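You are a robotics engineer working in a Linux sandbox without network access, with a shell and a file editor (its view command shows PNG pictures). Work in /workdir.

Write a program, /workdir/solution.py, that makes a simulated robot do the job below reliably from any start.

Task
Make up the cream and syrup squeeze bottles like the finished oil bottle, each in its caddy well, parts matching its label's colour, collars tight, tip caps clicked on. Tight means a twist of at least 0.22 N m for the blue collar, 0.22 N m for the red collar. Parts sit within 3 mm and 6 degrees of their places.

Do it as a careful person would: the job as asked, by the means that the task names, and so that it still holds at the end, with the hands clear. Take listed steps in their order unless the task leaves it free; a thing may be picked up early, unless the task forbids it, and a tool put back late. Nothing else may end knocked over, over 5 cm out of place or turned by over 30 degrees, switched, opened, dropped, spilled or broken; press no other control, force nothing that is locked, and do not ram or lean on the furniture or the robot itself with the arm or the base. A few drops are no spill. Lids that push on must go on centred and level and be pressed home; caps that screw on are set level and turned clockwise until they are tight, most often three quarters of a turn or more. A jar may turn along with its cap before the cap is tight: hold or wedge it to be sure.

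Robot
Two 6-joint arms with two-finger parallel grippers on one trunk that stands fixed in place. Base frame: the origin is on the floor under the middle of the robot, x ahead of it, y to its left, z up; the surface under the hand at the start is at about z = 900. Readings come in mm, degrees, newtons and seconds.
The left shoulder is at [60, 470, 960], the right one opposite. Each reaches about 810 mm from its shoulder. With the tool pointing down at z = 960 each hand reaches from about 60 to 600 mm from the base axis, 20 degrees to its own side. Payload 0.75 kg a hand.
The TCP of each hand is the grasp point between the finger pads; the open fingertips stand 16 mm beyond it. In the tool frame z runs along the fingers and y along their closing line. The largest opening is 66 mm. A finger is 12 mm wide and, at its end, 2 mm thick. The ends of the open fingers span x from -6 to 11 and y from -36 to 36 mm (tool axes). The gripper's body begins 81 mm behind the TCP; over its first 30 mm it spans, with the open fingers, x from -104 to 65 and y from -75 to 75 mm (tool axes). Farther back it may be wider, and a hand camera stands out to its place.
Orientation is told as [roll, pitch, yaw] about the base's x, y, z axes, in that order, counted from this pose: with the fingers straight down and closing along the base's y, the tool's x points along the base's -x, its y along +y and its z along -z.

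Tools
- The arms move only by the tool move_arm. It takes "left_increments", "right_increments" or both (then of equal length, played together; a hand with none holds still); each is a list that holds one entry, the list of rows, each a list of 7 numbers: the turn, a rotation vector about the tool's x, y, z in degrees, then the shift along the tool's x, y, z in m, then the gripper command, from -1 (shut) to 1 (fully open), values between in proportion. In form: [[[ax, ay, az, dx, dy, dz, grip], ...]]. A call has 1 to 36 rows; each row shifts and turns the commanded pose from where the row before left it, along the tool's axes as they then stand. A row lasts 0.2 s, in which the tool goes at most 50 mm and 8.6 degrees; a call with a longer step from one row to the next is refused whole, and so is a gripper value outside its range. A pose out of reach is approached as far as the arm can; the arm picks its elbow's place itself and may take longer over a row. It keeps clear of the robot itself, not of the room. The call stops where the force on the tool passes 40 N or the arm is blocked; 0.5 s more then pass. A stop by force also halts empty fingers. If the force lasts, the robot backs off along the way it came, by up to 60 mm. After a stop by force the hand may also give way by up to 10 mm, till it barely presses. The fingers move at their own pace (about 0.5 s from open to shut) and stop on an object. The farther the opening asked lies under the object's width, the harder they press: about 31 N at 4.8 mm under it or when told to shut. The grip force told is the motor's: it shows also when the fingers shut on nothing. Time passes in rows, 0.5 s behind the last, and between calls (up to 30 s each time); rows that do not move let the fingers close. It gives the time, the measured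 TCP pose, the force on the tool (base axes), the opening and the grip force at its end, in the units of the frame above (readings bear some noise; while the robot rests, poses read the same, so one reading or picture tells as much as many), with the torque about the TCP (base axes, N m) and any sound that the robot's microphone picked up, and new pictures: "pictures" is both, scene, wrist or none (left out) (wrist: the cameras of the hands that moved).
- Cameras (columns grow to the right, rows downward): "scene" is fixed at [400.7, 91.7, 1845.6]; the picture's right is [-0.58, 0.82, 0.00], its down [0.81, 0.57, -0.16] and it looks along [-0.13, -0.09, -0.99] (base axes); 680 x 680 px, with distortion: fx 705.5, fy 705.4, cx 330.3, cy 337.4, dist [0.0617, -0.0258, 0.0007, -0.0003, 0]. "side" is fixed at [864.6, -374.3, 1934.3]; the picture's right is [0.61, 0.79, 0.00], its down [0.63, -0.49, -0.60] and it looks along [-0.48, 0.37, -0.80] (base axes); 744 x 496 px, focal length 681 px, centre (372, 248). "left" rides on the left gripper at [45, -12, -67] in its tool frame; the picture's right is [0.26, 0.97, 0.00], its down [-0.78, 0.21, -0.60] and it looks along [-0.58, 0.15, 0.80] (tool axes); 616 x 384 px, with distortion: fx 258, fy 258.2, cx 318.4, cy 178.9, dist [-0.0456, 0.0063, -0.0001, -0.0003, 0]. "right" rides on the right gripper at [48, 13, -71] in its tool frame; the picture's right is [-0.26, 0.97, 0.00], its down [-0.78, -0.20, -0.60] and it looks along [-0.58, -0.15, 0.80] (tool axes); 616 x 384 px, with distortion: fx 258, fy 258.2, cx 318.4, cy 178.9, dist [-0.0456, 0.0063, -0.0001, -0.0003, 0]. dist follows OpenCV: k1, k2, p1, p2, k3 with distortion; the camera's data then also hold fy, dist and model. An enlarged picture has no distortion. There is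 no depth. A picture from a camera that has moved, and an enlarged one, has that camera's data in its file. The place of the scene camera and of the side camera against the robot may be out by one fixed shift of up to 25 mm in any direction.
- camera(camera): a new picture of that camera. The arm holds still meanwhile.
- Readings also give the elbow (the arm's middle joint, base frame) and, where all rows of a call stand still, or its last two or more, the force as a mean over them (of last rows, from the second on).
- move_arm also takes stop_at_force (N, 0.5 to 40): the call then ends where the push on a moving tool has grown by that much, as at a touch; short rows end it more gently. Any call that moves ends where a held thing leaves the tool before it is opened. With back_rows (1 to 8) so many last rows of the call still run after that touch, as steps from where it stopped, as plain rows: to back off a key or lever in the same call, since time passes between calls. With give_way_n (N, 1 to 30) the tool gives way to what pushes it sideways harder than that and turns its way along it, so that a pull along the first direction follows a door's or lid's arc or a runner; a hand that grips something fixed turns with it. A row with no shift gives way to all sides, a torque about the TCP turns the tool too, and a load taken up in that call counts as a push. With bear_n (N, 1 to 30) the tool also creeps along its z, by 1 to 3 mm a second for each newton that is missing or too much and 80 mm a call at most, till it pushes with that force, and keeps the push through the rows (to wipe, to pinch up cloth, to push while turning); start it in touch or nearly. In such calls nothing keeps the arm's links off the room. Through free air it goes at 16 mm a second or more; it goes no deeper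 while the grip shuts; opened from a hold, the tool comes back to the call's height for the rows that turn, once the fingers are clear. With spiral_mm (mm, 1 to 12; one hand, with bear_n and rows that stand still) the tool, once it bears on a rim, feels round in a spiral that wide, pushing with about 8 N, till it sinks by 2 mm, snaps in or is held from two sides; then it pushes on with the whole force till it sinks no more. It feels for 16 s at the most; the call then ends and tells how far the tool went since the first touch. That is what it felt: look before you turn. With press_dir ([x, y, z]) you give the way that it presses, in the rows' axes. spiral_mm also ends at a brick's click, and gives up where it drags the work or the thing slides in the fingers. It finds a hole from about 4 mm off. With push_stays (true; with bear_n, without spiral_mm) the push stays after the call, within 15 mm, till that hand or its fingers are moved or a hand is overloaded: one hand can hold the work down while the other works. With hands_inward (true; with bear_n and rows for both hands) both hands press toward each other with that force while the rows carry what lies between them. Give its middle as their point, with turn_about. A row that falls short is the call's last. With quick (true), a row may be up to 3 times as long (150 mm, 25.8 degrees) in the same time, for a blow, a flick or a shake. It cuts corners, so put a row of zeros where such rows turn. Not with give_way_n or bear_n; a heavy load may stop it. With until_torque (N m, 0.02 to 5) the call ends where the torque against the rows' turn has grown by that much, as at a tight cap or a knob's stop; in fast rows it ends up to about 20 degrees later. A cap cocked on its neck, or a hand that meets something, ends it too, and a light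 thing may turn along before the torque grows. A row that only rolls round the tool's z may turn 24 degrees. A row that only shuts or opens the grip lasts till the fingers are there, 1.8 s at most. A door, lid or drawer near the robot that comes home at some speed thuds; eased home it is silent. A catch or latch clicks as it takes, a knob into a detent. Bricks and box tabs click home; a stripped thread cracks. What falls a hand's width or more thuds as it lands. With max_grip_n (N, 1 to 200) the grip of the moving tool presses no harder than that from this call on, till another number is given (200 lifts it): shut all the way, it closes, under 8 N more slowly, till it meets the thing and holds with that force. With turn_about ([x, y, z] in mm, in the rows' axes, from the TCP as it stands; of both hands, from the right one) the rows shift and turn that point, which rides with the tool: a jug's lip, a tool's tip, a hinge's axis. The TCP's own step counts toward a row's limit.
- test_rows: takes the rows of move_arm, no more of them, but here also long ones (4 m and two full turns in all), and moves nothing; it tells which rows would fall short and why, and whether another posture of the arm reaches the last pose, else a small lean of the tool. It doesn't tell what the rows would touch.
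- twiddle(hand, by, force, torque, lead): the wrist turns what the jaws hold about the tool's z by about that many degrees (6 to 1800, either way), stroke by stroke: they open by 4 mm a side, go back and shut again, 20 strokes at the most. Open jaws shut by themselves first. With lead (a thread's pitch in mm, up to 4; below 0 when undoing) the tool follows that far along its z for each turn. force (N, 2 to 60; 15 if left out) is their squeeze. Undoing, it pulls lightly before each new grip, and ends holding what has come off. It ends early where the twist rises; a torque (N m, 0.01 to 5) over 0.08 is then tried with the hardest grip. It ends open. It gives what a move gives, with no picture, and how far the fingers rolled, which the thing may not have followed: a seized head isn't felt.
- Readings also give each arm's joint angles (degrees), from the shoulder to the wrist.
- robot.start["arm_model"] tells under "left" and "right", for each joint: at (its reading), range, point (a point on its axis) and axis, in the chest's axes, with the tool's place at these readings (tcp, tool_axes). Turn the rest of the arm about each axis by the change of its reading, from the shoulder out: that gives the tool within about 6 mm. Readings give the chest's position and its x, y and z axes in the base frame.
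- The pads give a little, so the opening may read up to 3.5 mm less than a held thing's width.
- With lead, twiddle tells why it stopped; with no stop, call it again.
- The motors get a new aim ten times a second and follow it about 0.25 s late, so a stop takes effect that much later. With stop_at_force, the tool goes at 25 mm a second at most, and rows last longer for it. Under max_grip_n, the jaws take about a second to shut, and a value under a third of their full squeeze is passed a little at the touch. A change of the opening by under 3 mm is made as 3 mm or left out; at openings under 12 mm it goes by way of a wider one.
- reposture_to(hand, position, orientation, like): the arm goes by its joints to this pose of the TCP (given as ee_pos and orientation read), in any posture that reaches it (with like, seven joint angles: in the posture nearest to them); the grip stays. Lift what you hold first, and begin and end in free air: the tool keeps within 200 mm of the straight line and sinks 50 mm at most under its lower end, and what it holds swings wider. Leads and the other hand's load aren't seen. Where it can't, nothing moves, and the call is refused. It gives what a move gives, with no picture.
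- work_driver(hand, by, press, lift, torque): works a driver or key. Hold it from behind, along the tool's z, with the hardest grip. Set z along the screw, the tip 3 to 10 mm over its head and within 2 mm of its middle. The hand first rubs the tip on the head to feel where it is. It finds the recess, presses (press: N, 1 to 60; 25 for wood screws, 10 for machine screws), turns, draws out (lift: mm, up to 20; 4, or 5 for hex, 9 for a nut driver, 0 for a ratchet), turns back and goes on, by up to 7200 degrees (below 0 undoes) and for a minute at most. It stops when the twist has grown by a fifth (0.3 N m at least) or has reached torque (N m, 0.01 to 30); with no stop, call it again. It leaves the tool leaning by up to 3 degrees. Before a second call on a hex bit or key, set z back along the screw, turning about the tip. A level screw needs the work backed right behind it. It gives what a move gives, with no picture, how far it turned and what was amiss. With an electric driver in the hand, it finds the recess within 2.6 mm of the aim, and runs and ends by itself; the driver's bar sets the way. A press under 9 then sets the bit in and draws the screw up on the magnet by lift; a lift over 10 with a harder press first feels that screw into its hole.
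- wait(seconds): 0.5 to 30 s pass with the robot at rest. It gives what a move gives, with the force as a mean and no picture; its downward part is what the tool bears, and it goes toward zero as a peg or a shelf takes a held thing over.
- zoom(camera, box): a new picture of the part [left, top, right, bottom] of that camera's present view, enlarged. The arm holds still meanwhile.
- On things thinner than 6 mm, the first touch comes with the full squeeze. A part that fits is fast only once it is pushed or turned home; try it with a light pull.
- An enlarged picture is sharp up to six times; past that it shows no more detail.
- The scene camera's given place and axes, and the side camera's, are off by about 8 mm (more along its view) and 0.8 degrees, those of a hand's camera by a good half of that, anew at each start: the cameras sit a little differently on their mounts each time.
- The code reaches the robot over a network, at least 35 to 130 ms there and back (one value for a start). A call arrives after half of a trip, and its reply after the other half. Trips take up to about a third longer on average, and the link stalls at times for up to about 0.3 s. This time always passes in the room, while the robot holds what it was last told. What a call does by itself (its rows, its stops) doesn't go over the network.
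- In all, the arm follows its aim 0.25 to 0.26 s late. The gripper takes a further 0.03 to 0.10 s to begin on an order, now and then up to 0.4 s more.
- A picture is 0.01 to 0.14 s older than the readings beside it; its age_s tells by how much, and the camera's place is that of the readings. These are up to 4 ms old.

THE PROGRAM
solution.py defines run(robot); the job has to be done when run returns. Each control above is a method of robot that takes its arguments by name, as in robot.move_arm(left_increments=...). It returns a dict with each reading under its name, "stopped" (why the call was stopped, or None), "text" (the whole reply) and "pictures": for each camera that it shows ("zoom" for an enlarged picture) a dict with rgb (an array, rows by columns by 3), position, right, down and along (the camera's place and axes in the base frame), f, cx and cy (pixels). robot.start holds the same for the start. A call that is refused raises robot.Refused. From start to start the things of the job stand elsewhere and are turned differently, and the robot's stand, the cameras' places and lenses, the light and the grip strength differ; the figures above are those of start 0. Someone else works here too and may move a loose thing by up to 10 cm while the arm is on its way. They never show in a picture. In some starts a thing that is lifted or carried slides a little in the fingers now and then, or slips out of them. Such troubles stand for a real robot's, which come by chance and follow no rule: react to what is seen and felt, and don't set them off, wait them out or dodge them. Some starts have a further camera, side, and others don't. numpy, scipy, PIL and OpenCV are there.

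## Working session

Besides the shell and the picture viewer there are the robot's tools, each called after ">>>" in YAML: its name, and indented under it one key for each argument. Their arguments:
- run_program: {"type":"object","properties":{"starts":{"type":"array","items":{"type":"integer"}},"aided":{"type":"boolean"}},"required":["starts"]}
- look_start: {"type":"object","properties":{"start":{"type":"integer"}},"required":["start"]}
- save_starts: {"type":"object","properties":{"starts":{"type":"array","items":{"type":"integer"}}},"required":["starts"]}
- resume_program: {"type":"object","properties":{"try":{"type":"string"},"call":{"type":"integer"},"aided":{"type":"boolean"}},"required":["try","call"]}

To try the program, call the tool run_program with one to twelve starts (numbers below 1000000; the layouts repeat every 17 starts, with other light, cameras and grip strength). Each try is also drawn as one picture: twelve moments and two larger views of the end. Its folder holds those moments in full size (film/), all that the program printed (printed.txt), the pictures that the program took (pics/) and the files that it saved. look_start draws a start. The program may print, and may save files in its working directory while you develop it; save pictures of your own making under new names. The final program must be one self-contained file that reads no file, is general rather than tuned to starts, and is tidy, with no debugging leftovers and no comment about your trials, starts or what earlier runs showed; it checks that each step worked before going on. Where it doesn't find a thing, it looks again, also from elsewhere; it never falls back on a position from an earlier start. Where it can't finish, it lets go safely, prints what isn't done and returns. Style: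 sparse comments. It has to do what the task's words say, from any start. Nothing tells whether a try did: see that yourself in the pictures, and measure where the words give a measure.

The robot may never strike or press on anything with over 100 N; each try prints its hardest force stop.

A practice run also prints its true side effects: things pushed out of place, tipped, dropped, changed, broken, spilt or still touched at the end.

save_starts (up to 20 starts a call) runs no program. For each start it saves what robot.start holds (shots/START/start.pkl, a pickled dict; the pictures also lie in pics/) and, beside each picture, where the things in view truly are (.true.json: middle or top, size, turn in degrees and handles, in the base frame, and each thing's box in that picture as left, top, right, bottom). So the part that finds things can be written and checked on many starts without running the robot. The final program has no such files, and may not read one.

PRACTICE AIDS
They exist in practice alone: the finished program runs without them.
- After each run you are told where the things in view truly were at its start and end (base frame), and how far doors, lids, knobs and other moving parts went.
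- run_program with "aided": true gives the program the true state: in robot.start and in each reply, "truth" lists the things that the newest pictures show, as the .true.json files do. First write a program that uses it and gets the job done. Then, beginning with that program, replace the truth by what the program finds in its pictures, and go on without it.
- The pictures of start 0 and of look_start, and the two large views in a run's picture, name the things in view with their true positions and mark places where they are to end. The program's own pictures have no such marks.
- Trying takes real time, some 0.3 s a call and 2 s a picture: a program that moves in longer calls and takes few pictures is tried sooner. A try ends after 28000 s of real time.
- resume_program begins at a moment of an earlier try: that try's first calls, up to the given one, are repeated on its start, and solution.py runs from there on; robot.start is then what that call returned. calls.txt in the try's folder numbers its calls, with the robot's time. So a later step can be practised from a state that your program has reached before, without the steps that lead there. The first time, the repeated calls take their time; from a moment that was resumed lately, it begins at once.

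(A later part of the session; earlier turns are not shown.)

```bash
cd /workdir && sed -n 1500,1830p solution.py
```

```text
                arm.move(place + nudge, 4, touching=True)
                if arm.miss()[2] > -7.5:
                    return True
            return False

        for back, aside in ((110, 0), (90, 70), (90, -70), (80, 0), (50, 0), (50, 70), (50, -70)):
            place = over(fit.clear + 20)
            place[:2] -= (hand_pose(place)[:2, :3] @ [0, aside, back])
            if self.roomy(arm, place, 10):
                self.travel(arm, place)
                if base in self.watch_held(arm, 2, base):
                    break
        for _ in range(3):
            places = np.array([over(0), over(fit.clear + 15)])
            room = clearance(arm.side, places, hand_balls(arm.side, arm.hold.opening), self.obstacles())
            if ease(arm.side, places).min() < -2 or room.min() < -2:
                break
            self.travel(arm, places[1])
            self.watch_held(arm, 1, base)
            for height in sorted({fit.clear + 9, fit.entry + 9}, reverse=True):
                arm.move(over(height), 6)
            self.watch_held(arm, 0.3)
            for height in (5, 2, -6):
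                arm.move(over(fit.entry + height), 4, touching=height < 0)
            if kind_of(name) == 'bottle' or offset()[2, 3] < fit.entry - 1.5:
                for height in np.linspace(fit.entry - 6, -2, 2 + fit.entry // 12)[1:]:
                    if not sink(over(height)):
                        break
            self.jostle(name)
            self.watch_held(arm, 1.5)
            self.jostle(name)
            if in_seat(offset(), fit.drop, 10):
                return
            arm.move(raised(arm.place, over(fit.clear + 15)[2] - arm.place[2]), 6)
        raise Trouble(f'the {name} does not go into its seat')

    def release(self, arm, grip):
        arm.set_grip(grip.opening)
        arm.held, arm.pivot = None, PAD
        arm.move(raised(arm.place, 2, 10))
        arm.move(raised(arm.place, 3, 35))

    def insert(self, arm, heading, parent, seat):
        name = arm.held
        self.lower(arm, heading, parent, seat)
        self.model.add_thing(name, parent, seat, (1.5, 1.5, 1.5 * (kind_of(name) == 'bottle'), 0.8, 0.8, 1.5))
        self.release(arm, arm.hold)
        self.look(arm, name)

    def set_down(self, arm, heading, spot):
        """Puts the held thing on the counter."""
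        name = arm.held
        self.travel(arm, self.aim(arm, shift(z=30) @ spot, heading))
        self.allow_slide(arm, 2)
        self.eyes.look(arm.side, name)
        if room_for(kind_of(name), spot, self.obstacles()) < 30:
            raise Trouble(f'the spot for the {name} is no longer free')
        for height in (14, 6, -3):
            arm.move(self.aim(arm, shift(z=height) @ spot, heading), 4, touching=height < 0)
        self.model.add_thing(name, None, spot, (0, 0, 3, 3, 3, 0))
        self.release(arm, arm.hold)
        self.look(arm, name)

    def tighten(self, name):
        """Screws a collar down in strokes until the twist, over that of an empty stroke, has risen well."""
        model, plan = self.model, plan_strokes(self.model.pose(name), self.obstacles(name))
        if plan.cost >= NO_WAY:
            raise Trouble(f'there is no room to turn the {name}')
        arm = self.use(plan.side)

        def place(heading):
            return grip_places(STROKE, model.pose(name), heading, plan.tilt)

        def swing(heading, sink=0.0, learn=False):
            angles = np.linspace(arm.place[3], heading, int(abs(heading - arm.place[3]) / 7.5) + 2)[1:]
            arm.follow([raised(place(angle), -sink) for angle in angles], learn=learn)
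            return arm.torque[2]

        def wind(heading):
            swing(heading, learn=True)
            self.jostle(name)
            model.loosen(name, (0.5, 0.5, 0, 0.2, 0.2, 0.3))
            self.look(arm, name)
            arm.settle(place(heading))

        def stroke():
            arm.set_grip(0)
            tight = False
            while arm.place[3] > plan.last + 1 and not tight:
                near = model.local(name)[2, 3] < COLLAR_TIGHT + 0.6 or twists[-1] > 0.15
                step = min(5 if near else 25, arm.place[3] - plan.last)
                model.nominal[name] = model.nominal[name] @ shift(z=-PITCH * step / 360)
                twists.append(swing(arm.place[3] - step, 1) - np.interp(-arm.place[3], -marks, idle))
                tight = twists[-1] > AMPLE_TWIST or sum(twist > NEEDED_TWIST for twist in twists[-10:]) >= 6
            if tight:
                swing(arm.place[3] + 5)
                model.loosen('caddy', (0, 0, 1, 0.7, 0.7, 0))
            arm.set_grip(STROKE.opening)
            return tight

        self.reach(arm, name, STROKE, lambda: place(plan.entry))
        wind(plan.first)
        marks = np.linspace(plan.first - 8, plan.last, 7)
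        idle, twists = [swing(heading) for heading in marks], [0]
        for _ in range(int(1500 / (plan.first - plan.last))):
            wind(plan.first)
            tight = stroke()
            if tight:
                break
        wind(plan.entry)
        self.release(arm, STROKE)
        if not tight or model.local(name)[2, 3] > COLLAR_TIGHT + 1.5:
            raise Trouble(f'the {name} does not screw down')

    def click(self, name):
        """Presses a seated cap with the shut fingertips until it snaps on."""
        model, above = self.model, self.model.pose(name) @ shift(z=9)
        plan = plan_transfer('cap', above, above, self.obstacles(name), [PRESS])
        if plan.cost >= NO_WAY:
            raise Trouble(f'there is no room to press the {name}')
        arm = self.use(plan.side)

        def place(height):
            return raised(grip_places(PRESS, model.pose(name), plan.take, plan.tilt), height)

        self.reach(arm, name, PRESS, lambda: place(9))
        for height in (5, 2, -1):
            arm.move(place(height), touching=height < 0)
        for angle in np.arange(1, 7.1, 0.6):
            arm.bear_down(angle)
            if arm.snapped or arm.force[2] > 30 or norm(arm.miss()) > 4.5:
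                break
        firm = norm(arm.miss()) <= 4.5
        arm.move(place(10), 5)
        self.release(arm, PRESS)
        self.jostle(name)
        model.loosen(name, (1, 1, 0, 0.3, 0.3, 1))
        self.look(arm, name)
        if not (arm.snapped or firm and model.local(name)[2, 3] < FIT['cap'].seat + 1.1):
            raise Trouble(f'the {name} did not click')


# ---------------------------------------------------------------- the job

class Job(Hands):
    def __init__(self, robot):
        super().__init__(robot)
        self.robot, self.spots, self.order, self.done, self.lost = robot, [], [], set(), set()

    def calibrate(self, side):
        """Finds an arm's errors, whatever was believed of them, from how its fingers and the things show."""
        arm, stations, views = self.use(side), mirrored(side, STATIONS), []
        self.travel(arm, stations[0])
        arm.set_grip(66)
        self.model.add_arm(side, arm.mount)
        for station in stations:
            self.travel(arm, station)
            views.append(self.eyes.wide(side))
        if not (self.eyes.find_fingers(side, views) and self.eyes.align(views)):
            raise Trouble(f'the {side} camera does not show what it should')
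        for station in stations[::-1]:
            self.look_from(side, station)

    def survey(self):
        """Finds the things, calibrates the arms on them and reads which well is whose."""
        eyes, model, views = self.eyes, self.model, {}
        self.park()
        for camera in eyes.fixed:
            eyes.look(camera)
            views[camera] = eyes.view
        for side in SIGN:
            self.calibrate(side)
        self.find('caddy')
        eyes.register(views['scene'], self.poses())
        front = min(pose[0, 3] for pose in self.poses().values()) + 10
        self.spots = bare_spots(views['scene'], model.pose('scene'), front)
        for k, end in enumerate((-1, 1) * 4):
            if abs(eyes.vote()) < (0.8 if k < 2 else 0.3):
                face = min((-1, 1), key=lambda face: eyes.labels.get((face, end), (RANDOM.uniform(0, 0.05),))[0])
                caddy = model.pose('caddy')
                self.look_at(carry(caddy, label_points(face, end).mean(0)), face * caddy[:3, 1])
        if abs(eyes.vote()) < 0.3:
            raise Trouble('the labels of the wells are not to be seen')
        eyes.blue_end = int(np.sign(eyes.vote()))

    def find(self, *needed):
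        """Looks for the missing things from afar, at their last places and all over the counter."""
        eyes, model = self.eyes, self.model
        eyes.sought |= self.lost.intersection(needed)
        self.lost -= eyes.sought
        if eyes.sought:
            self.park()
            eyes.look('scene', *[name for name in self.poses() if model.parent[name] in (None, 'caddy')])
            eyes.search_from_afar()
        for k in range(12):
            if eyes.sought:
                name = RANDOM.choice(sorted(eyes.sought))
                point = RANDOM.uniform((280, -380, TABLE), (560, 380, TABLE))
                if name in model.things and k % 3 < 2:
                    point = carry(model.pose(name), model.things[name][0].middle) + RANDOM.normal(0, 5 * k, 3)
                self.look_at(point, np.r_[RANDOM.normal(0, 0.6, 2), 1])
        self.lost, eyes.sought = self.lost | eyes.sought, set()
        missing = self.lost.intersection(needed)
        if missing:
            raise Trouble(f'the {min(missing)} is not to be seen')

    def seat(self, name):
        return seat_of(name, self.eyes.blue_end)

    def seated(self, name):
        parent, seat = self.seat(name)
        return self.model.parent[name] == parent and in_seat(inv(seat) @ self.model.local(name), 3, 6)

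    def note_drop(self, arm):
        """Expects a thing that has left the fingers in its seat, if it was over that, or else on the counter."""
        model, name, arm.held = self.model, arm.held, None
        (parent, seat), pose = self.seat(name), model.pose(name)
        if norm((model.pose(parent) @ seat - pose)[:2, 3]) > 8:
            parent, seat = None, on_table(*pose[:2, 3], bearing(pose[:3, 0]))
        model.add_thing(name, parent, seat, (0, 0, 0, 1, 1, 0))
        self.eyes.sought.add(name)

    def put_away(self, arm):
        """Draws the held thing clear and puts it on a free spot of the counter."""
        for _ in range(4):
            if not self.roomy(arm, arm.place, 8) and ease(arm.side, raised(arm.place, 15)) > 0:
                arm.move(raised(arm.place, 15), 5)
        self.eyes.search_from_afar()
        k, choices = np.argmin(abs(arm.hold.tilts - arm.grip_tilt())), []
        for pose in free_poses(kind_of(arm.held), self.spots, self.obstacles(), arm.hold.tilts is not TILTS):
            costs, headings = best_headings(arm.side, arm.hold, pose, 30, self.obstacles())
            detour = norm(pose[:3, 3] - arm.place[:3]) / 30 + RANDOM.uniform(0, 4)
            choices.append((costs[k] + detour, headings[k], pose))
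        if not choices or min(choices)[0] >= NO_WAY:
            raise Trouble(f'there is no spot for the {arm.held}')
        self.set_down(arm, *min(choices)[1:])

    def free_hands(self):
        for arm in self.arms.values():
            if arm.held:
                arm.read(self.robot.wait(seconds=2))
                if arm.opening < 4:
                    self.note_drop(arm)
                else:
                    self.put_away(arm)
            if arm.grip == -1:
                arm.set_grip(arm.opening + 16)

    def attempt(self, step, *arguments, tries=5):
        """Does a step, and anew after each trouble once the hands are free; tells whether it was done."""
        for failures in range(tries):
            try:
                self.free_hands()
                if failures == 3:
                    for side in SIGN:
                        self.calibrate(side)
                step(*arguments)
                return True
            except (Trouble, self.robot.Refused) as trouble:
                print(f'Trouble: {trouble}.')
        return False

    def transfer(self, name, plan):
        """Takes a part to its seat or to the plan's spot."""
        if plan.cost >= NO_WAY:
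            raise Trouble(f'no hand can move the {name}')
        arm = self.use(plan.side)
        self.take(arm, name, plan)
        if plan.spot is None:
            self.insert(arm, plan.put, *self.seat(name))
        else:
            self.set_down(arm, plan.put, plan.spot)

    def move_aside(self, name, later):
        """Moves a part to where it can be reached once the things stand as in later."""
        self.find(name)
        self.transfer(name, plan_relay(kind_of(name), self.model.pose(name), later[name], self.obstacles(name),
                                       obstacles_of(later, name), self.spots))

    def fit(self, name):
        model, kind, (parent, seat) = self.model, kind_of(name), self.seat(name)
        self.find(name, parent)
        for arm in self.arms.values():
            arm.snapped = False
        for _ in range(4):
            if not self.seated(name):
                self.transfer(name, plan_move(kind, model.pose(name), model.pose(parent) @ seat, self.obstacles(name),
                                              self.spots))
        if not self.seated(name):
            raise Trouble(f'the {name} does not sit right')
        if kind == 'collar':
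            self.tighten(name)
        elif kind == 'cap' and not any(arm.snapped for arm in self.arms.values()):
            self.click(name)
        self.done.add(name)

    def prepare(self):
        self.order = [f'{colour} {kind}' for colour in COLOURS for kind in PARTS]
        if self.lost.isdisjoint(self.order):
            self.order, blocked, later = plan_job(self.poses(), self.eyes.blue_end, self.spots)
            for name in blocked:
                self.attempt(self.move_aside, name, later, tries=3)

    def assemble(self):
        for name in self.order * 2:
            colour, kind = name.split()
            self.done = {part for part in self.done if self.model.parent[part]}
            if name not in self.done and all(f'{colour} {below}' in self.done for below in PARTS[:PARTS.index(kind)]):
                self.attempt(self.fit, name)

    def inspect(self):
        """Looks once more at the bottles and strikes off the parts that are not in their places."""
        self.look_at(self.model.pose('caddy')[:3, 3] + [0, 0, 110], np.array([-1.0, 0, 0.5]),
                     *self.done.intersection(colour + ' cap' for colour in COLOURS))
        self.done = set(filter(self.seated, self.done - self.eyes.sought))

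    def work(self):
        if self.attempt(self.survey, tries=3):
            self.prepare()
            self.assemble()
            self.attempt(self.inspect, tries=2)
        self.attempt(self.park)
        undone = [name for name in THINGS if kind_of(name) in PARTS and name not in self.done]
        print('Not done: ' + ', '.join(undone) + '.' if undone else 'Both bottles are made up.')


def run(robot):
    Job(robot).work()
```

>>> run_program:
  starts: [400,401,402,403,404,405,406,407,408,409,410,411]
  aided: false

```text
start 400: the program ran to its end; ended at 860 s after 525 calls; force stops 0; side effects: none; picture: runs/029_start400/film.png
truly, at the start (base frame, mm): stone caddy middle [470.0, 37.0, 918.0], turned -95.0 degrees; cream squeeze bottle middle [378.0, 201.0, 962.0], turned 129.0 degrees; blue nozzle middle [380.0, 7.0, 925.0], turned 93.0 degrees; syrup squeeze bottle middle [345.0, -56.0, 962.0], turned -53.0 degrees; red nozzle middle [308.0, 259.0, 925.0], turned 1.0 degrees; blue collar middle [519.0, 229.0, 908.0], turned 9.0 degrees; blue tip cap middle [379.0, 124.0, 909.0], turned -117.0 degrees; red collar middle [313.0, 94.0, 908.0], turned -148.0 degrees; red tip cap middle [458.0, -171.0, 909.0], turned 109.0 degrees; finished oil bottle middle [465.0, 342.0, 985.0], turned -96.0 degrees; top baking cabinet drawer middle [477.0, -170.0, 779.0], slid to 0.0 (shut 0.0, open 475.0); mug middle [660.0, 140.0, 947.0], turned 110.0 degrees
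truly, at the end (base frame, mm): stone caddy middle [470.0, 37.0, 918.0], turned -95.0 degrees; cream squeeze bottle middle [473.0, 86.0, 970.0], turned 176.0 degrees; blue nozzle middle [473.0, 86.0, 1048.0], turned 110.0 degrees; syrup squeeze bottle middle [466.0, -10.0, 970.0], turned -3.0 degrees; red nozzle middle [466.0, -10.0, 1048.0], turned 21.0 degrees; blue collar middle [473.0, 86.0, 1029.0], turned -54.0 degrees; blue tip cap middle [473.0, 86.0, 1069.0], turned -89.0 degrees; red collar middle [466.0, -10.0, 1029.0], turned -159.0 degrees; red tip cap middle [466.0, -10.0, 1069.0], turned 96.0 degrees; finished oil bottle middle [465.0, 342.0, 985.0], turned -96.0 degrees; steel vanilla cup middle [615.0, 482.0, 953.0], turned -90.0 degrees
truly, parts that move: top baking cabinet drawer slides from 0 (shut) to 475 (open) mm: 0 at the start, 0 to 0 on the way, 0 at the end; toaster oven temperature dial turns from 0 (shut) to 270 (open) degrees: 0 at the start, 0 to 0 on the way, 0 at the end; toaster oven timer dial turns from 0 (shut) to 270 (open) degrees: 0 at the start, 0 to 0 on the way, 0 at the end; toaster oven door turns from 0 (shut) to 88 (open) degrees: -0 at the start, -0 to -0 on the way, -0 at the end; dial turns from 0 (shut) to 355 (open) degrees: 0 at the start, 0 to 0 on the way, 0 at the end
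Both bottles are made up.

start 401: the program ran to its end; ended at 926 s after 556 calls; force stops 0; side effects: none; picture: runs/029_start401/film.png
truly, at the start (base frame, mm): stone caddy middle [445.0, 30.0, 918.0], turned -90.0 degrees; cream squeeze bottle middle [518.0, -103.0, 962.0], turned 1.0 degrees; blue nozzle middle [521.0, -210.0, 925.0], turned 130.0 degrees; syrup squeeze bottle middle [347.0, -128.0, 962.0], turned -103.0 degrees; red nozzle middle [451.0, -126.0, 925.0], turned 155.0 degrees; blue collar middle [529.0, 97.0, 908.0], turned -69.0 degrees; blue tip cap middle [438.0, 170.0, 909.0], turned -75.0 degrees; red collar middle [284.0, -17.0, 908.0], turned 106.0 degrees; red tip cap middle [350.0, -25.0, 909.0], turned -18.0 degrees; finished oil bottle middle [465.0, 292.0, 985.0], turned -96.0 degrees; top baking cabinet drawer middle [477.0, -220.0, 779.0], slid to 0.0 (shut 0.0, open 475.0); mug middle [660.0, 90.0, 947.0], turned 110.0 degrees
truly, at the end (base frame, mm): stone caddy middle [445.0, 30.0, 918.0], turned -91.0 degrees; cream squeeze bottle middle [446.0, 78.0, 970.0], turned 90.0 degrees; blue nozzle middle [446.0, 78.0, 1048.0], turned -176.0 degrees; syrup squeeze bottle middle [444.0, -18.0, 970.0], turned -89.0 degrees; red nozzle middle [445.0, -18.0, 1048.0], turned 165.0 degrees; blue collar middle [446.0, 78.0, 1029.0], turned -151.0 degrees; blue tip cap middle [446.0, 78.0, 1069.0], turned -95.0 degrees; red collar middle [444.0, -18.0, 1029.0], turned 67.0 degrees; red tip cap middle [445.0, -18.0, 1069.0], turned -15.0 degrees; finished oil bottle middle [465.0, 292.0, 985.0], turned -96.0 degrees
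truly, parts that move: top baking cabinet drawer slides from 0 (shut) to 475 (open) mm: 0 at the start, 0 to 0 on the way, 0 at the end; toaster oven temperature dial turns from 0 (shut) to 270 (open) degrees: 0 at the start, 0 to 0 on the way, 0 at the end; toaster oven door turns from 0 (shut) to 88 (open) degrees: -0 at the start, -0 to -0 on the way, -0 at the end; toaster oven timer dial turns from 0 (shut) to 270 (open) degrees: 0 at the start, 0 to 0 on the way, 0 at the end; dial turns from 0 (shut) to 355 (open) degrees: 0 at the start, 0 to 0 on the way, 0 at the end
Both bottles are made up.

start 402: the program ran to its end; ended at 904 s after 555 calls; force stops 0; side effects: none; picture: runs/029_start402/film.png
truly, at the start (base frame, mm): stone caddy middle [511.0, -60.0, 918.0], turned 73.0 degrees; cream squeeze bottle middle [570.0, 107.0, 962.0], turned -17.0 degrees; blue nozzle middle [479.0, -288.0, 925.0], turned 80.0 degrees; syrup squeeze bottle middle [428.0, -210.0, 962.0], turned -90.0 degrees; red nozzle middle [371.0, -151.0, 925.0], turned 97.0 degrees; blue collar middle [385.0, 134.0, 908.0], turned 142.0 degrees; blue tip cap middle [392.0, -9.0, 909.0], turned -69.0 degrees; red collar middle [393.0, -319.0, 908.0], turned -149.0 degrees; red tip cap middle [541.0, -210.0, 909.0], turned 121.0 degrees; cinnamon stick middle [653.0, 487.0, 942.0], turned -148.0 degrees; finished oil bottle middle [515.0, 192.0, 985.0], turned -96.0 degrees; steel vanilla cup middle [665.0, 332.0, 953.0], turned -90.0 degrees; top baking cabinet drawer middle [527.0, -320.0, 779.0], slid to 0.0 (shut 0.0, open 475.0)
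truly, at the end (base frame, mm): stone caddy middle [511.0, -59.0, 918.0], turned 71.0 degrees; cream squeeze bottle middle [495.0, -105.0, 970.0], turned -19.0 degrees; blue nozzle middle [496.0, -105.0, 1048.0], turned 99.0 degrees; syrup squeeze bottle middle [527.0, -14.0, 970.0], turned -18.0 degrees; red nozzle middle [527.0, -14.0, 1048.0], turned 130.0 degrees; blue collar middle [495.0, -105.0, 1029.0], turned 106.0 degrees; blue tip cap middle [496.0, -105.0, 1069.0], turned -84.0 degrees; red collar middle [527.0, -14.0, 1029.0], turned -121.0 degrees; red tip cap middle [527.0, -14.0, 1069.0], turned 64.0 degrees; finished oil bottle middle [515.0, 192.0, 985.0], turned -96.0 degrees
truly, parts that move: top baking cabinet drawer slides from 0 (shut) to 475 (open) mm: 0 at the start, 0 to 0 on the way, 0 at the end; toaster oven door turns from 0 (shut) to 88 (open) degrees: -0 at the start, -0 to -0 on the way, -0 at the end; second baking cabinet drawer slides from 0 (shut) to 475 (open) mm: 0 at the start, 0 to 0 on the way, 0 at the end; dial turns from 0 (shut) to 355 (open) degrees: 0 at the start, 0 to 0 on the way, 0 at the end; third baking cabinet drawer slides from 0 (shut) to 475 (open) mm: 0 at the start, 0 to 0 on the way, 0 at the end; right crockery cupboard door turns from 0 (shut) to 108 (open) degrees: 0 at the start, 0 to 0 on the way, 0 at the end
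Both bottles are made up.

start 403: the program ran to its end; ended at 895 s after 543 calls; force stops 0; side effects: none; picture: runs/029_start403/film.png
truly, at the start (base frame, mm): stone caddy middle [422.0, -1.0, 918.0], turned 172.0 degrees; cream squeeze bottle middle [517.0, 103.0, 962.0], turned -84.0 degrees; blue nozzle middle [337.0, 204.0, 925.0], turned 115.0 degrees; syrup squeeze bottle middle [421.0, -217.0, 962.0], turned -176.0 degrees; red nozzle middle [295.0, -176.0, 925.0], turned -57.0 degrees; blue collar middle [361.0, 136.0, 908.0], turned -66.0 degrees; blue tip cap middle [414.0, 97.0, 909.0], turned 113.0 degrees; red collar middle [454.0, -140.0, 908.0], turned 141.0 degrees; red tip cap middle [317.0, -262.0, 909.0], turned 8.0 degrees; finished oil bottle middle [465.0, 242.0, 985.0], turned -96.0 degrees; top baking cabinet drawer middle [477.0, -270.0, 779.0], slid to 0.0 (shut 0.0, open 475.0); tongs middle [686.0, -70.0, 915.0], turned 0.0 degrees; mug middle [660.0, 40.0, 947.0], turned 110.0 degrees
truly, at the end (base frame, mm): stone caddy middle [422.0, -1.0, 918.0], turned 172.0 degrees; cream squeeze bottle middle [469.0, -8.0, 970.0], turned -98.0 degrees; blue nozzle middle [469.0, -8.0, 1048.0], turned 74.0 degrees; syrup squeeze bottle middle [374.0, 6.0, 970.0], turned -98.0 degrees; red nozzle middle [374.0, 6.0, 1048.0], turned -53.0 degrees; blue collar middle [469.0, -8.0, 1029.0], turned -80.0 degrees; blue tip cap middle [469.0, -8.0, 1069.0], turned 83.0 degrees; red collar middle [374.0, 6.0, 1029.0], turned 135.0 degrees; red tip cap middle [374.0, 6.0, 1069.0], turned 50.0 degrees; finished oil bottle middle [465.0, 242.0, 985.0], turned -96.0 degrees
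truly, parts that move: top baking cabinet drawer slides from 0 (shut) to 475 (open) mm: 0 at the start, 0 to 0 on the way, 0 at the end; toaster oven door turns from 0 (shut) to 88 (open) degrees: -0 at the start, -0 to -0 on the way, -0 at the end; toaster oven temperature dial turns from 0 (shut) to 270 (open) degrees: 0 at the start, 0 to 0 on the way, 0 at the end; toaster oven timer dial turns from 0 (shut) to 270 (open) degrees: 0 at the start, 0 to 0 on the way, 0 at the end; dial turns from 0 (shut) to 355 (open) degrees: 0 at the start, 0 to 0 on the way, 0 at the end; right crockery cupboard door turns from 0 (shut) to 108 (open) degrees: 0 at the start, 0 to 0 on the way, 0 at the end; second baking cabinet drawer slides from 0 (shut) to 475 (open) mm: 0 at the start, 0 to 0 on the way, 0 at the end
Trouble: the way to the blue collar has changed.
Both bottles are made up.

start 404: the program ran to its end; ended at 822 s after 519 calls; force stops 0; side effects: none; picture: runs/029_start404/film.png
truly, at the start (base frame, mm): stone caddy middle [370.0, 168.0, 918.0], turned -9.0 degrees; cream squeeze bottle middle [413.0, 315.0, 962.0], turned 48.0 degrees; blue nozzle middle [462.0, 8.0, 925.0], turned -83.0 degrees; syrup squeeze bottle middle [306.0, -184.0, 962.0], turned 5.0 degrees; red nozzle middle [404.0, -149.0, 925.0], turned -20.0 degrees; blue collar middle [359.0, -4.0, 908.0], turned 85.0 degrees; blue tip cap middle [526.0, 229.0, 909.0], turned -45.0 degrees; red collar middle [362.0, 67.0, 908.0], turned -106.0 degrees; red tip cap middle [316.0, -115.0, 909.0], turned -20.0 degrees; finished oil bottle middle [465.0, 392.0, 985.0], turned -96.0 degrees; top baking cabinet drawer middle [477.0, -120.0, 779.0], slid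 to 0.0 (shut 0.0, open 475.0); mug middle [660.0, 190.0, 947.0], turned 110.0 degrees; tongs middle [686.0, 80.0, 915.0], turned 0.0 degrees
truly, at the end (base frame, mm): stone caddy middle [370.0, 168.0, 918.0], turned -9.0 degrees; cream squeeze bottle middle [323.0, 175.0, 970.0], turned -9.0 degrees; blue nozzle middle [324.0, 175.0, 1048.0], turned -88.0 degrees; syrup squeeze bottle middle [418.0, 160.0, 970.0], turned 81.0 degrees; red nozzle middle [418.0, 160.0, 1048.0], turned 22.0 degrees; blue collar middle [323.0, 175.0, 1029.0], turned 79.0 degrees; blue tip cap middle [324.0, 175.0, 1069.0], turned -55.0 degrees; red collar middle [418.0, 160.0, 1029.0], turned -164.0 degrees; red tip cap middle [418.0, 160.0, 1069.0], turned 6.0 degrees; finished oil bottle middle [465.0, 392.0, 985.0], turned -96.0 degrees; steel vanilla cup middle [615.0, 532.0, 953.0], turned -90.0 degrees
truly, parts that move: top baking cabinet drawer slides from 0 (shut) to 475 (open) mm: 0 at the start, 0 to 0 on the way, 0 at the end; toaster oven temperature dial turns from 0 (shut) to 270 (open) degrees: 0 at the start, 0 to 0 on the way, 0 at the end; toaster oven timer dial turns from 0 (shut) to 270 (open) degrees: 0 at the start, 0 to 0 on the way, 0 at the end; toaster oven door turns from 0 (shut) to 88 (open) degrees: -0 at the start, -0 to -0 on the way, -0 at the end; dial turns from 0 (shut) to 355 (open) degrees: 0 at the start, 0 to 0 on the way, 0 at the end
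Trouble: the way to the blue collar has changed.
Both bottles are made up.

start 405: the program ran to its end; ended at 831 s after 508 calls; force stops 0; side effects: none; picture: runs/029_start405/film.png
truly, at the start (base frame, mm): stone caddy middle [401.0, -188.0, 918.0], turned -82.0 degrees; cream squeeze bottle middle [356.0, -22.0, 962.0], turned 107.0 degrees; blue nozzle middle [295.0, -90.0, 925.0], turned 63.0 degrees; syrup squeeze bottle middle [336.0, -465.0, 962.0], turned 80.0 degrees; red nozzle middle [420.0, 2.0, 925.0], turned 160.0 degrees; blue collar middle [394.0, 97.0, 908.0], turned -13.0 degrees; blue tip cap middle [292.0, 66.0, 909.0], turned 94.0 degrees; red collar middle [281.0, -198.0, 908.0], turned 67.0 degrees; red tip cap middle [358.0, -364.0, 909.0], turned 11.0 degrees; cinnamon stick middle [603.0, 387.0, 942.0], turned -148.0 degrees; top baking cabinet drawer middle [477.0, -420.0, 779.0], slid to 0.0 (shut 0.0, open 475.0); mug middle [660.0, -110.0, 947.0], turned 110.0 degrees; tongs middle [686.0, -220.0, 915.0], turned 0.0 degrees; steel vanilla cup middle [615.0, 232.0, 953.0], turned -90.0 degrees; finished oil bottle middle [465.0, 92.0, 985.0], turned -96.0 degrees
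truly, at the end (base frame, mm): stone caddy middle [400.0, -188.0, 918.0], turned -82.0 degrees; cream squeeze bottle middle [394.0, -141.0, 970.0], turned 98.0 degrees; blue nozzle middle [394.0, -141.0, 1048.0], turned 36.0 degrees; syrup squeeze bottle middle [406.0, -236.0, 970.0], turned 98.0 degrees; red nozzle middle [406.0, -236.0, 1048.0], turned 142.0 degrees; blue collar middle [394.0, -141.0, 1029.0], turned -39.0 degrees; blue tip cap middle [394.0, -141.0, 1069.0], turned 67.0 degrees; red collar middle [406.0, -236.0, 1029.0], turned 14.0 degrees; red tip cap middle [406.0, -236.0, 1069.0], turned 23.0 degrees; cinnamon stick middle [603.0, 387.0, 942.0], turned -148.0 degrees
truly, parts that move: top baking cabinet drawer slides from 0 (shut) to 475 (open) mm: 0 at the start, 0 to 0 on the way, 0 at the end; toaster oven door turns from 0 (shut) to 88 (open) degrees: -0 at the start, -0 to -0 on the way, -0 at the end; dial turns from 0 (shut) to 355 (open) degrees: 0 at the start, 0 to 0 on the way, 0 at the end; right crockery cupboard door turns from 0 (shut) to 108 (open) degrees: 0 at the start, 0 to 0 on the way, 0 at the end
Both bottles are made up.

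start 406: the program ran to its end; ended at 896 s after 532 calls; force stops 0; side effects: none; picture: runs/029_start406/film.png
truly, at the start (base frame, mm): stone caddy middle [430.0, -5.0, 918.0], turned -97.0 degrees; cream squeeze bottle middle [325.0, -80.0, 962.0], turned 125.0 degrees; blue nozzle middle [530.0, 201.0, 925.0], turned -120.0 degrees; syrup squeeze bottle middle [496.0, -219.0, 962.0], turned -178.0 degrees; red nozzle middle [303.0, -167.0, 925.0], turned 38.0 degrees; blue collar middle [404.0, 199.0, 908.0], turned -37.0 degrees; blue tip cap middle [283.0, 143.0, 909.0], turned -82.0 degrees; red collar middle [326.0, -242.0, 908.0], turned -16.0 degrees; red tip cap middle [513.0, 66.0, 909.0], turned -35.0 degrees; finished oil bottle middle [465.0, 292.0, 985.0], turned -96.0 degrees; top baking cabinet drawer middle [477.0, -220.0, 779.0], slid to 0.0 (shut 0.0, open 475.0); mug middle [660.0, 90.0, 947.0], turned 110.0 degrees; steel vanilla cup middle [615.0, 432.0, 953.0], turned -90.0 degrees
truly, at the end (base frame, mm): stone caddy middle [430.0, -5.0, 918.0], turned -97.0 degrees; cream squeeze bottle middle [436.0, 44.0, 970.0], turned 84.0 degrees; blue nozzle middle [436.0, 43.0, 1048.0], turned 164.0 degrees; syrup squeeze bottle middle [424.0, -52.0, 970.0], turned 173.0 degrees; red nozzle middle [424.0, -51.0, 1048.0], turned 35.0 degrees; blue collar middle [436.0, 44.0, 1029.0], turned -82.0 degrees; blue tip cap middle [436.0, 43.0, 1069.0], turned -100.0 degrees; red collar middle [424.0, -52.0, 1029.0], turned 4.0 degrees; red tip cap middle [424.0, -51.0, 1069.0], turned -82.0 degrees; finished oil bottle middle [465.0, 292.0, 985.0], turned -96.0 degrees; steel vanilla cup middle [615.0, 432.0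, 953.0], turned -90.0 degrees
truly, parts that move: top baking cabinet drawer slides from 0 (shut) to 475 (open) mm: 0 at the start, 0 to 0 on the way, 0 at the end; toaster oven temperature dial turns from 0 (shut) to 270 (open) degrees: 0 at the start, 0 to 0 on the way, 0 at the end; toaster oven door turns from 0 (shut) to 88 (open) degrees: -0 at the start, -0 to -0 on the way, -0 at the end; toaster oven timer dial turns from 0 (shut) to 270 (open) degrees: 0 at the start, 0 to 0 on the way, 0 at the end; second baking cabinet drawer slides from 0 (shut) to 475 (open) mm: 0 at the start, 0 to 0 on the way, 0 at the end; dial turns from 0 (shut) to 355 (open) degrees: 0 at the start, 0 to 0 on the way, 0 at the end; right crockery cupboard door turns from 0 (shut) to 108 (open) degrees: 0 at the start, 0 to 0 on the way, 0 at the end
Both bottles are made up.

start 407: the program ran to its end; ended at 852 s after 527 calls; force stops 0; side effects: none; picture: runs/029_start407/film.png
truly, at the start (base frame, mm): stone caddy middle [449.0, 52.0, 918.0], turned -72.0 degrees; cream squeeze bottle middle [305.0, -17.0, 962.0], turned 110.0 degrees; blue nozzle middle [342.0, 77.0, 925.0], turned -91.0 degrees; syrup squeeze bottle middle [340.0, -190.0, 962.0], turned -92.0 degrees; red nozzle middle [386.0, -90.0, 925.0], turned -8.0 degrees; blue collar middle [321.0, 322.0, 908.0], turned 109.0 degrees; blue tip cap middle [295.0, 45.0, 909.0], turned 6.0 degrees; red collar middle [352.0, 209.0, 908.0], turned -101.0 degrees; red tip cap middle [481.0, -146.0, 909.0], turned 50.0 degrees; finished oil bottle middle [465.0, 292.0, 985.0], turned -96.0 degrees; top baking cabinet drawer middle [477.0, -220.0, 779.0], slid to 0.0 (shut 0.0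, open 475.0); mug middle [660.0, 90.0, 947.0], turned 110.0 degrees
truly, at the end (base frame, mm): stone caddy middle [449.0, 52.0, 918.0], turned -72.0 degrees; cream squeeze bottle middle [435.0, 98.0, 970.0], turned 108.0 degrees; blue nozzle middle [435.0, 98.0, 1048.0], turned -69.0 degrees; syrup squeeze bottle middle [464.0, 7.0, 970.0], turned -161.0 degrees; red nozzle middle [464.0, 7.0, 1048.0], turned -8.0 degrees; blue collar middle [435.0, 98.0, 1029.0], turned 51.0 degrees; blue tip cap middle [435.0, 98.0, 1069.0], turned 23.0 degrees; red collar middle [464.0, 7.0, 1029.0], turned -140.0 degrees; red tip cap middle [464.0, 7.0, 1069.0], turned 86.0 degrees; finished oil bottle middle [465.0, 292.0, 985.0], turned -96.0 degrees; steel vanilla cup middle [615.0, 432.0, 953.0], turned -90.0 degrees
truly, parts that move: top baking cabinet drawer slides from 0 (shut) to 475 (open) mm: 0 at the start, 0 to 0 on the way, 0 at the end; toaster oven temperature dial turns from 0 (shut) to 270 (open) degrees: 0 at the start, 0 to 0 on the way, 0 at the end; toaster oven door turns from 0 (shut) to 88 (open) degrees: -0 at the start, -0 to -0 on the way, -0 at the end; toaster oven timer dial turns from 0 (shut) to 270 (open) degrees: 0 at the start, 0 to 0 on the way, 0 at the end; dial turns from 0 (shut) to 355 (open) degrees: 0 at the start, 0 to 0 on the way, 0 at the end; second baking cabinet drawer slides from 0 (shut) to 475 (open) mm: 0 at the start, 0 to 0 on the way, 0 at the end; right crockery cupboard door turns from 0 (shut) to 108 (open) degrees: 0 at the start, 0 to 0 on the way, 0 at the end
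Both bottles are made up.

start 408: the program ran to its end; ended at 799 s after 522 calls; force stops 0; side effects: none; picture: runs/029_start408/film.png
truly, at the start (base frame, mm): stone caddy middle [427.0, 89.0, 918.0], turned -88.0 degrees; cream squeeze bottle middle [511.0, 235.0, 962.0], turned -95.0 degrees; blue nozzle middle [326.0, 41.0, 925.0], turned -17.0 degrees; syrup squeeze bottle middle [525.0, 104.0, 962.0], turned 109.0 degrees; red nozzle middle [312.0, -114.0, 925.0], turned 118.0 degrees; blue collar middle [383.0, 305.0, 908.0], turned -10.0 degrees; blue tip cap middle [427.0, -110.0, 909.0], turned 159.0 degrees; red collar middle [330.0, -54.0, 908.0], turned -76.0 degrees; red tip cap middle [319.0, 187.0, 909.0], turned -82.0 degrees; finished oil bottle middle [465.0, 342.0, 985.0], turned -96.0 degrees; top baking cabinet drawer middle [477.0, -170.0, 779.0], slid to 0.0 (shut 0.0, open 475.0); mug middle [660.0, 140.0, 947.0], turned 110.0 degrees
truly, at the end (base frame, mm): stone caddy middle [427.0, 89.0, 918.0], turned -88.0 degrees; cream squeeze bottle middle [425.0, 137.0, 970.0], turned -177.0 degrees; blue nozzle middle [425.0, 137.0, 1048.0], turned 7.0 degrees; syrup squeeze bottle middle [428.0, 40.0, 970.0], turned 92.0 degrees; red nozzle middle [428.0, 40.0, 1048.0], turned 118.0 degrees; blue collar middle [425.0, 137.0, 1029.0], turned -59.0 degrees; blue tip cap middle [425.0, 137.0, 1069.0], turned 150.0 degrees; red collar middle [428.0, 40.0, 1029.0], turned -74.0 degrees; red tip cap middle [428.0, 40.0, 1069.0], turned -108.0 degrees; finished oil bottle middle [465.0, 342.0, 985.0], turned -96.0 degrees; steel vanilla cup middle [615.0, 482.0, 953.0], turned -90.0 degrees
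truly, parts that move: top baking cabinet drawer slides from 0 (shut) to 475 (open) mm: 0 at the start, 0 to 0 on the way, 0 at the end; toaster oven temperature dial turns from 0 (shut) to 270 (open) degrees: 0 at the start, 0 to 0 on the way, 0 at the end; toaster oven timer dial turns from 0 (shut) to 270 (open) degrees: 0 at the start, 0 to 0 on the way, 0 at the end; toaster oven door turns from 0 (shut) to 88 (open) degrees: -0 at the start, -0 to -0 on the way, -0 at the end; dial turns from 0 (shut) to 355 (open) degrees: 0 at the start, 0 to 0 on the way, 0 at the end; second baking cabinet drawer slides from 0 (shut) to 475 (open) mm: 0 at the start, 0 to 0 on the way, 0 at the end
Both bottles are made up.

start 409: the program ran to its end; ended at 842 s after 533 calls; force stops 0; side effects: none; picture: runs/029_start409/film.png
truly, at the start (base frame, mm): stone caddy middle [486.0, 63.0, 918.0], turned -88.0 degrees; cream squeeze bottle middle [334.0, 375.0, 962.0], turned -115.0 degrees; blue nozzle middle [392.0, 139.0, 925.0], turned -38.0 degrees; syrup squeeze bottle middle [421.0, -116.0, 962.0], turned -10.0 degrees; red nozzle middle [510.0, -150.0, 925.0], turned -40.0 degrees; blue collar middle [345.0, 23.0, 908.0], turned 171.0 degrees; blue tip cap middle [378.0, 95.0, 909.0], turned 178.0 degrees; red collar middle [297.0, -67.0, 908.0], turned -130.0 degrees; red tip cap middle [421.0, -184.0, 909.0], turned 105.0 degrees; finished oil bottle middle [465.0, 342.0, 985.0], turned -96.0 degrees; top baking cabinet drawer middle [477.0, -170.0, 779.0], slid to 0.0 (shut 0.0, open 475.0); mug middle [660.0, 140.0, 947.0], turned 110.0 degrees
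truly, at the end (base frame, mm): stone caddy middle [486.0, 64.0, 918.0], turned -88.0 degrees; cream squeeze bottle middle [485.0, 111.0, 970.0], turned -177.0 degrees; blue nozzle middle [485.0, 111.0, 1048.0], turned -43.0 degrees; syrup squeeze bottle middle [488.0, 16.0, 970.0], turned 3.0 degrees; red nozzle middle [488.0, 16.0, 1048.0], turned 0.0 degrees; blue collar middle [485.0, 111.0, 1029.0], turned 175.0 degrees; blue tip cap middle [485.0, 111.0, 1069.0], turned -160.0 degrees; red collar middle [488.0, 16.0, 1029.0], turned -96.0 degrees; red tip cap middle [488.0, 16.0, 1069.0], turned 140.0 degrees; finished oil bottle middle [465.0, 342.0, 985.0], turned -96.0 degrees
truly, parts that move: top baking cabinet drawer slides from 0 (shut) to 475 (open) mm: 0 at the start, 0 to 0 on the way, 0 at the end; toaster oven temperature dial turns from 0 (shut) to 270 (open) degrees: 0 at the start, 0 to 0 on the way, 0 at the end; toaster oven timer dial turns from 0 (shut) to 270 (open) degrees: 0 at the start, 0 to 0 on the way, 0 at the end; toaster oven door turns from 0 (shut) to 88 (open) degrees: -0 at the start, -0 to -0 on the way, -0 at the end; dial turns from 0 (shut) to 355 (open) degrees: 0 at the start, 0 to 0 on the way, 0 at the end; second baking cabinet drawer slides from 0 (shut) to 475 (open) mm: 0 at the start, 0 to 0 on the way, 0 at the end
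Both bottles are made up.

start 410: the program ran to its end; ended at 864 s after 542 calls; force stops 0; side effects: none; picture: runs/029_start410/film.png
truly, at the start (base frame, mm): stone caddy middle [444.0, 110.0, 918.0], turned 86.0 degrees; cream squeeze bottle middle [380.0, 271.0, 962.0], turned 156.0 degrees; blue nozzle middle [337.0, 80.0, 925.0], turned 102.0 degrees; syrup squeeze bottle middle [421.0, -69.0, 962.0], turned 78.0 degrees; red nozzle middle [394.0, -204.0, 925.0], turned -160.0 degrees; blue collar middle [375.0, 362.0, 908.0], turned -46.0 degrees; blue tip cap middle [367.0, -4.0, 909.0], turned -158.0 degrees; red collar middle [289.0, 285.0, 908.0], turned 0.0 degrees; red tip cap middle [510.0, -65.0, 909.0], turned -163.0 degrees; finished oil bottle middle [465.0, 392.0, 985.0], turned -96.0 degrees; top baking cabinet drawer middle [477.0, -120.0, 779.0], slid to 0.0 (shut 0.0, open 475.0); mug middle [660.0, 190.0, 947.0], turned 110.0 degrees
truly, at the end (base frame, mm): stone caddy middle [444.0, 110.0, 918.0], turned 86.0 degrees; cream squeeze bottle middle [440.0, 62.0, 970.0], turned 176.0 degrees; blue nozzle middle [440.0, 62.0, 1048.0], turned 104.0 degrees; syrup squeeze bottle middle [447.0, 158.0, 970.0], turned 87.0 degrees; red nozzle middle [447.0, 158.0, 1048.0], turned -101.0 degrees; blue collar middle [440.0, 62.0, 1029.0], turned -76.0 degrees; blue tip cap middle [440.0, 62.0, 1069.0], turned 177.0 degrees; red collar middle [447.0, 158.0, 1029.0], turned -11.0 degrees; red tip cap middle [447.0, 158.0, 1069.0], turned -154.0 degrees; finished oil bottle middle [465.0, 392.0, 985.0], turned -96.0 degrees
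truly, parts that move: top baking cabinet drawer slides from 0 (shut) to 475 (open) mm: 0 at the start, 0 to 0 on the way, 0 at the end; toaster oven temperature dial turns from 0 (shut) to 270 (open) degrees: 0 at the start, 0 to 0 on the way, 0 at the end; toaster oven timer dial turns from 0 (shut) to 270 (open) degrees: 0 at the start, 0 to 0 on the way, 0 at the end; toaster oven door turns from 0 (shut) to 88 (open) degrees: -0 at the start, -0 to -0 on the way, -0 at the end; dial turns from 0 (shut) to 355 (open) degrees: 0 at the start, 0 to 0 on the way, 0 at the end; second baking cabinet drawer slides from 0 (shut) to 475 (open) mm: 0 at the start, 0 to 0 on the way, 0 at the end; right crockery cupboard door turns from 0 (shut) to 108 (open) degrees: 0 at the start, 0 to 0 on the way, 0 at the end; third baking cabinet drawer slides from 0 (shut) to 475 (open) mm: 0 at the start, 0 to 0 on the way, 0 at the end
Both bottles are made up.

start 411: the program ran to its end; ended at 841 s after 534 calls; force stops 0; side effects: none; picture: runs/029_start411/film.png
truly, at the start (base frame, mm): stone caddy middle [508.0, -30.0, 918.0], turned -79.0 degrees; cream squeeze bottle middle [349.0, 113.0, 962.0], turned 77.0 degrees; blue nozzle middle [351.0, 10.0, 925.0], turned -125.0 degrees; syrup squeeze bottle middle [385.0, -163.0, 962.0], turned 38.0 degrees; red nozzle middle [453.0, -235.0, 925.0], turned -83.0 degrees; blue collar middle [379.0, 199.0, 908.0], turned 52.0 degrees; blue tip cap middle [406.0, 50.0, 909.0], turned 78.0 degrees; red collar middle [395.0, -366.0, 908.0], turned -121.0 degrees; red tip cap middle [410.0, -66.0, 909.0], turned 117.0 degrees; finished oil bottle middle [515.0, 192.0, 985.0], turned -96.0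 degrees
truly, at the end (base frame, mm): stone caddy middle [508.0, -29.0, 918.0], turned -79.0 degrees; cream squeeze bottle middle [499.0, 18.0, 970.0], turned 12.0 degrees; blue nozzle middle [499.0, 18.0, 1048.0], turned -83.0 degrees; syrup squeeze bottle middle [517.0, -76.0, 970.0], turned 13.0 degrees; red nozzle middle [517.0, -76.0, 1048.0], turned -87.0 degrees; blue collar middle [499.0, 18.0, 1029.0], turned 56.0 degrees; blue tip cap middle [499.0, 18.0, 1069.0], turned 108.0 degrees; red collar middle [517.0, -76.0, 1029.0], turned -133.0 degrees; red tip cap middle [517.0, -76.0, 1069.0], turned 145.0 degrees; finished oil bottle middle [515.0, 192.0, 985.0], turned -96.0 degrees
truly, parts that move: top baking cabinet drawer slides from 0 (shut) to 475 (open) mm: 0 at the start, 0 to 0 on the way, 0 at the end; toaster oven door turns from 0 (shut) to 88 (open) degrees: -0 at the start, -0 to -0 on the way, -0 at the end; dial turns from 0 (shut) to 355 (open) degrees: 0 at the start, 0 to 0 on the way, 0 at the end
Both bottles are made up.
```

View /workdir/runs/029_start400/film.png

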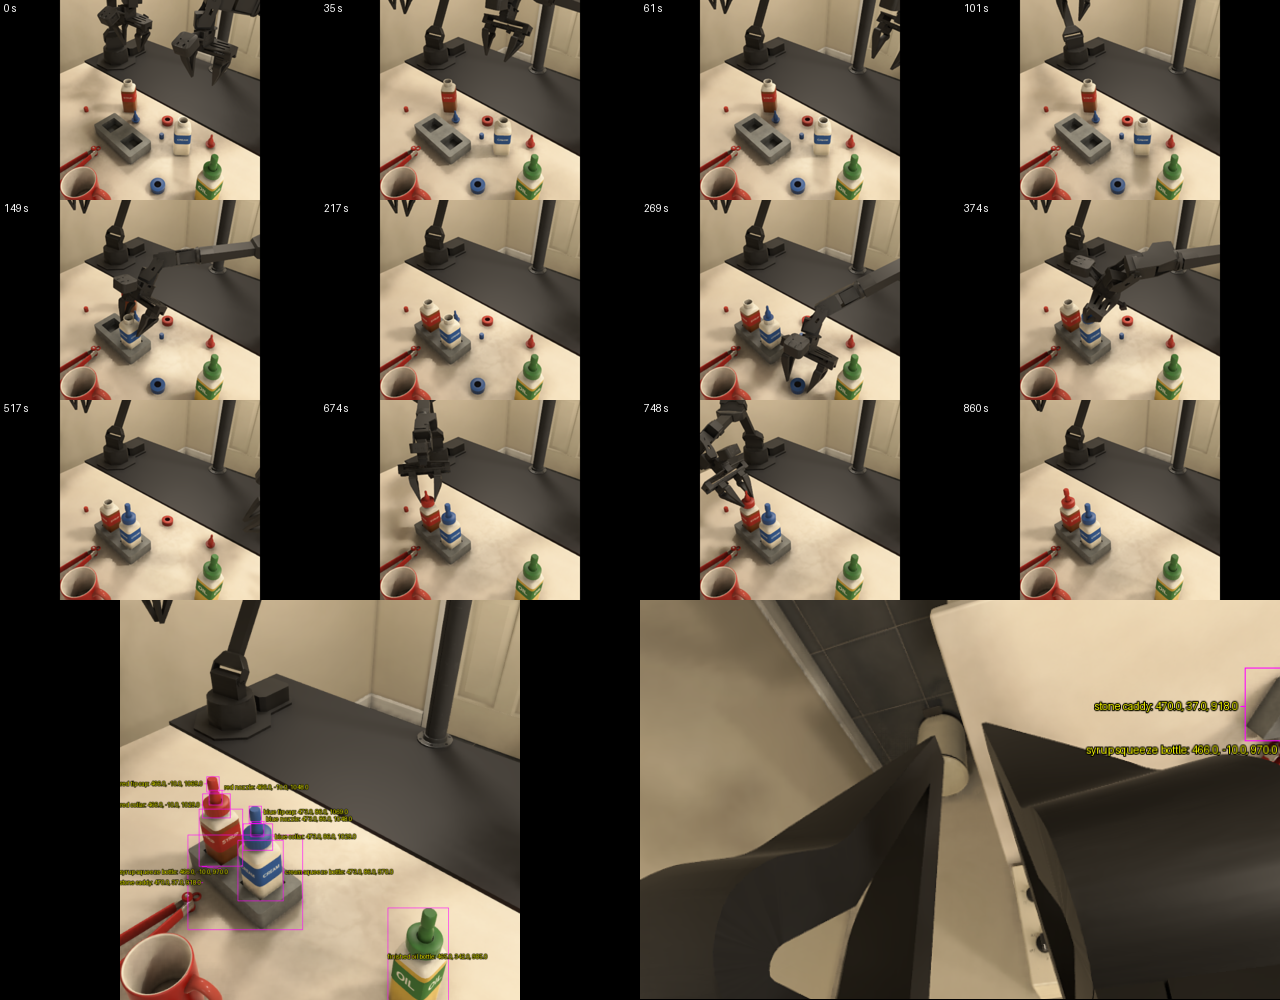

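```bash
cd /workdir && ls runs/029_start400 runs/029_start400/film && ls runs/029_start400/pics | tail -5 && tail -8 runs/029_start400/calls.txt | cut -c1-300 && cat tools/mont.py
```

```text
runs/029_start400:
calls.txt
film
film.png
pics
printed.txt
solution.py

runs/029_start400/film:
00_0s.png
01_35s.png
02_61s.png
03_101s.png
04_149s.png
05_217s.png
06_269s.png
07_374s.png
08_517s.png
09_674s.png
10_748s.png
11_860s.png
559_right.png
572_right.json
572_right.png
575_right.json
575_right.png
518 842.5 s move_arm
519 844.1 s move_arm
520 844.3 s camera
521 846.8 s move_arm
522 849.7 s move_arm
523 849.8 s camera
524 858.7 s move_arm
525 860.4 s move_arm
import sys, cv2, numpy as np
def mont(ims, cols, scale=1.0, labels=None):
    ims=[cv2.resize(i,None,fx=scale,fy=scale,interpolation=cv2.INTER_AREA if scale<1 else cv2.INTER_CUBIC) for i in ims]
    h=max(i.shape[0] for i in ims); w=max(i.shape[1] for i in ims)
    rows=(len(ims)+cols-1)//cols
    out=np.zeros((rows*h,cols*w,3),np.uint8)
    for k,i in enumerate(ims):
        r,c=divmod(k,cols); out[r*h:r*h+i.shape[0],c*w:c*w+i.shape[1]]=i
        if labels: cv2.putText(out,str(labels[k]),(c*w+4,r*h+18),cv2.FONT_HERSHEY_SIMPLEX,0.55,(0,255,255),2)
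    return out
if __name__=='__main__':
    out,cols,scale=sys.argv[1],int(sys.argv[2]),float(sys.argv[3])
    fs=sys.argv[4:]
    cv2.imwrite(out,mont([cv2.imread(f) for f in fs],cols,scale,[f.replace('pics/','').replace('.png','')[-22:] for f in fs]))
```

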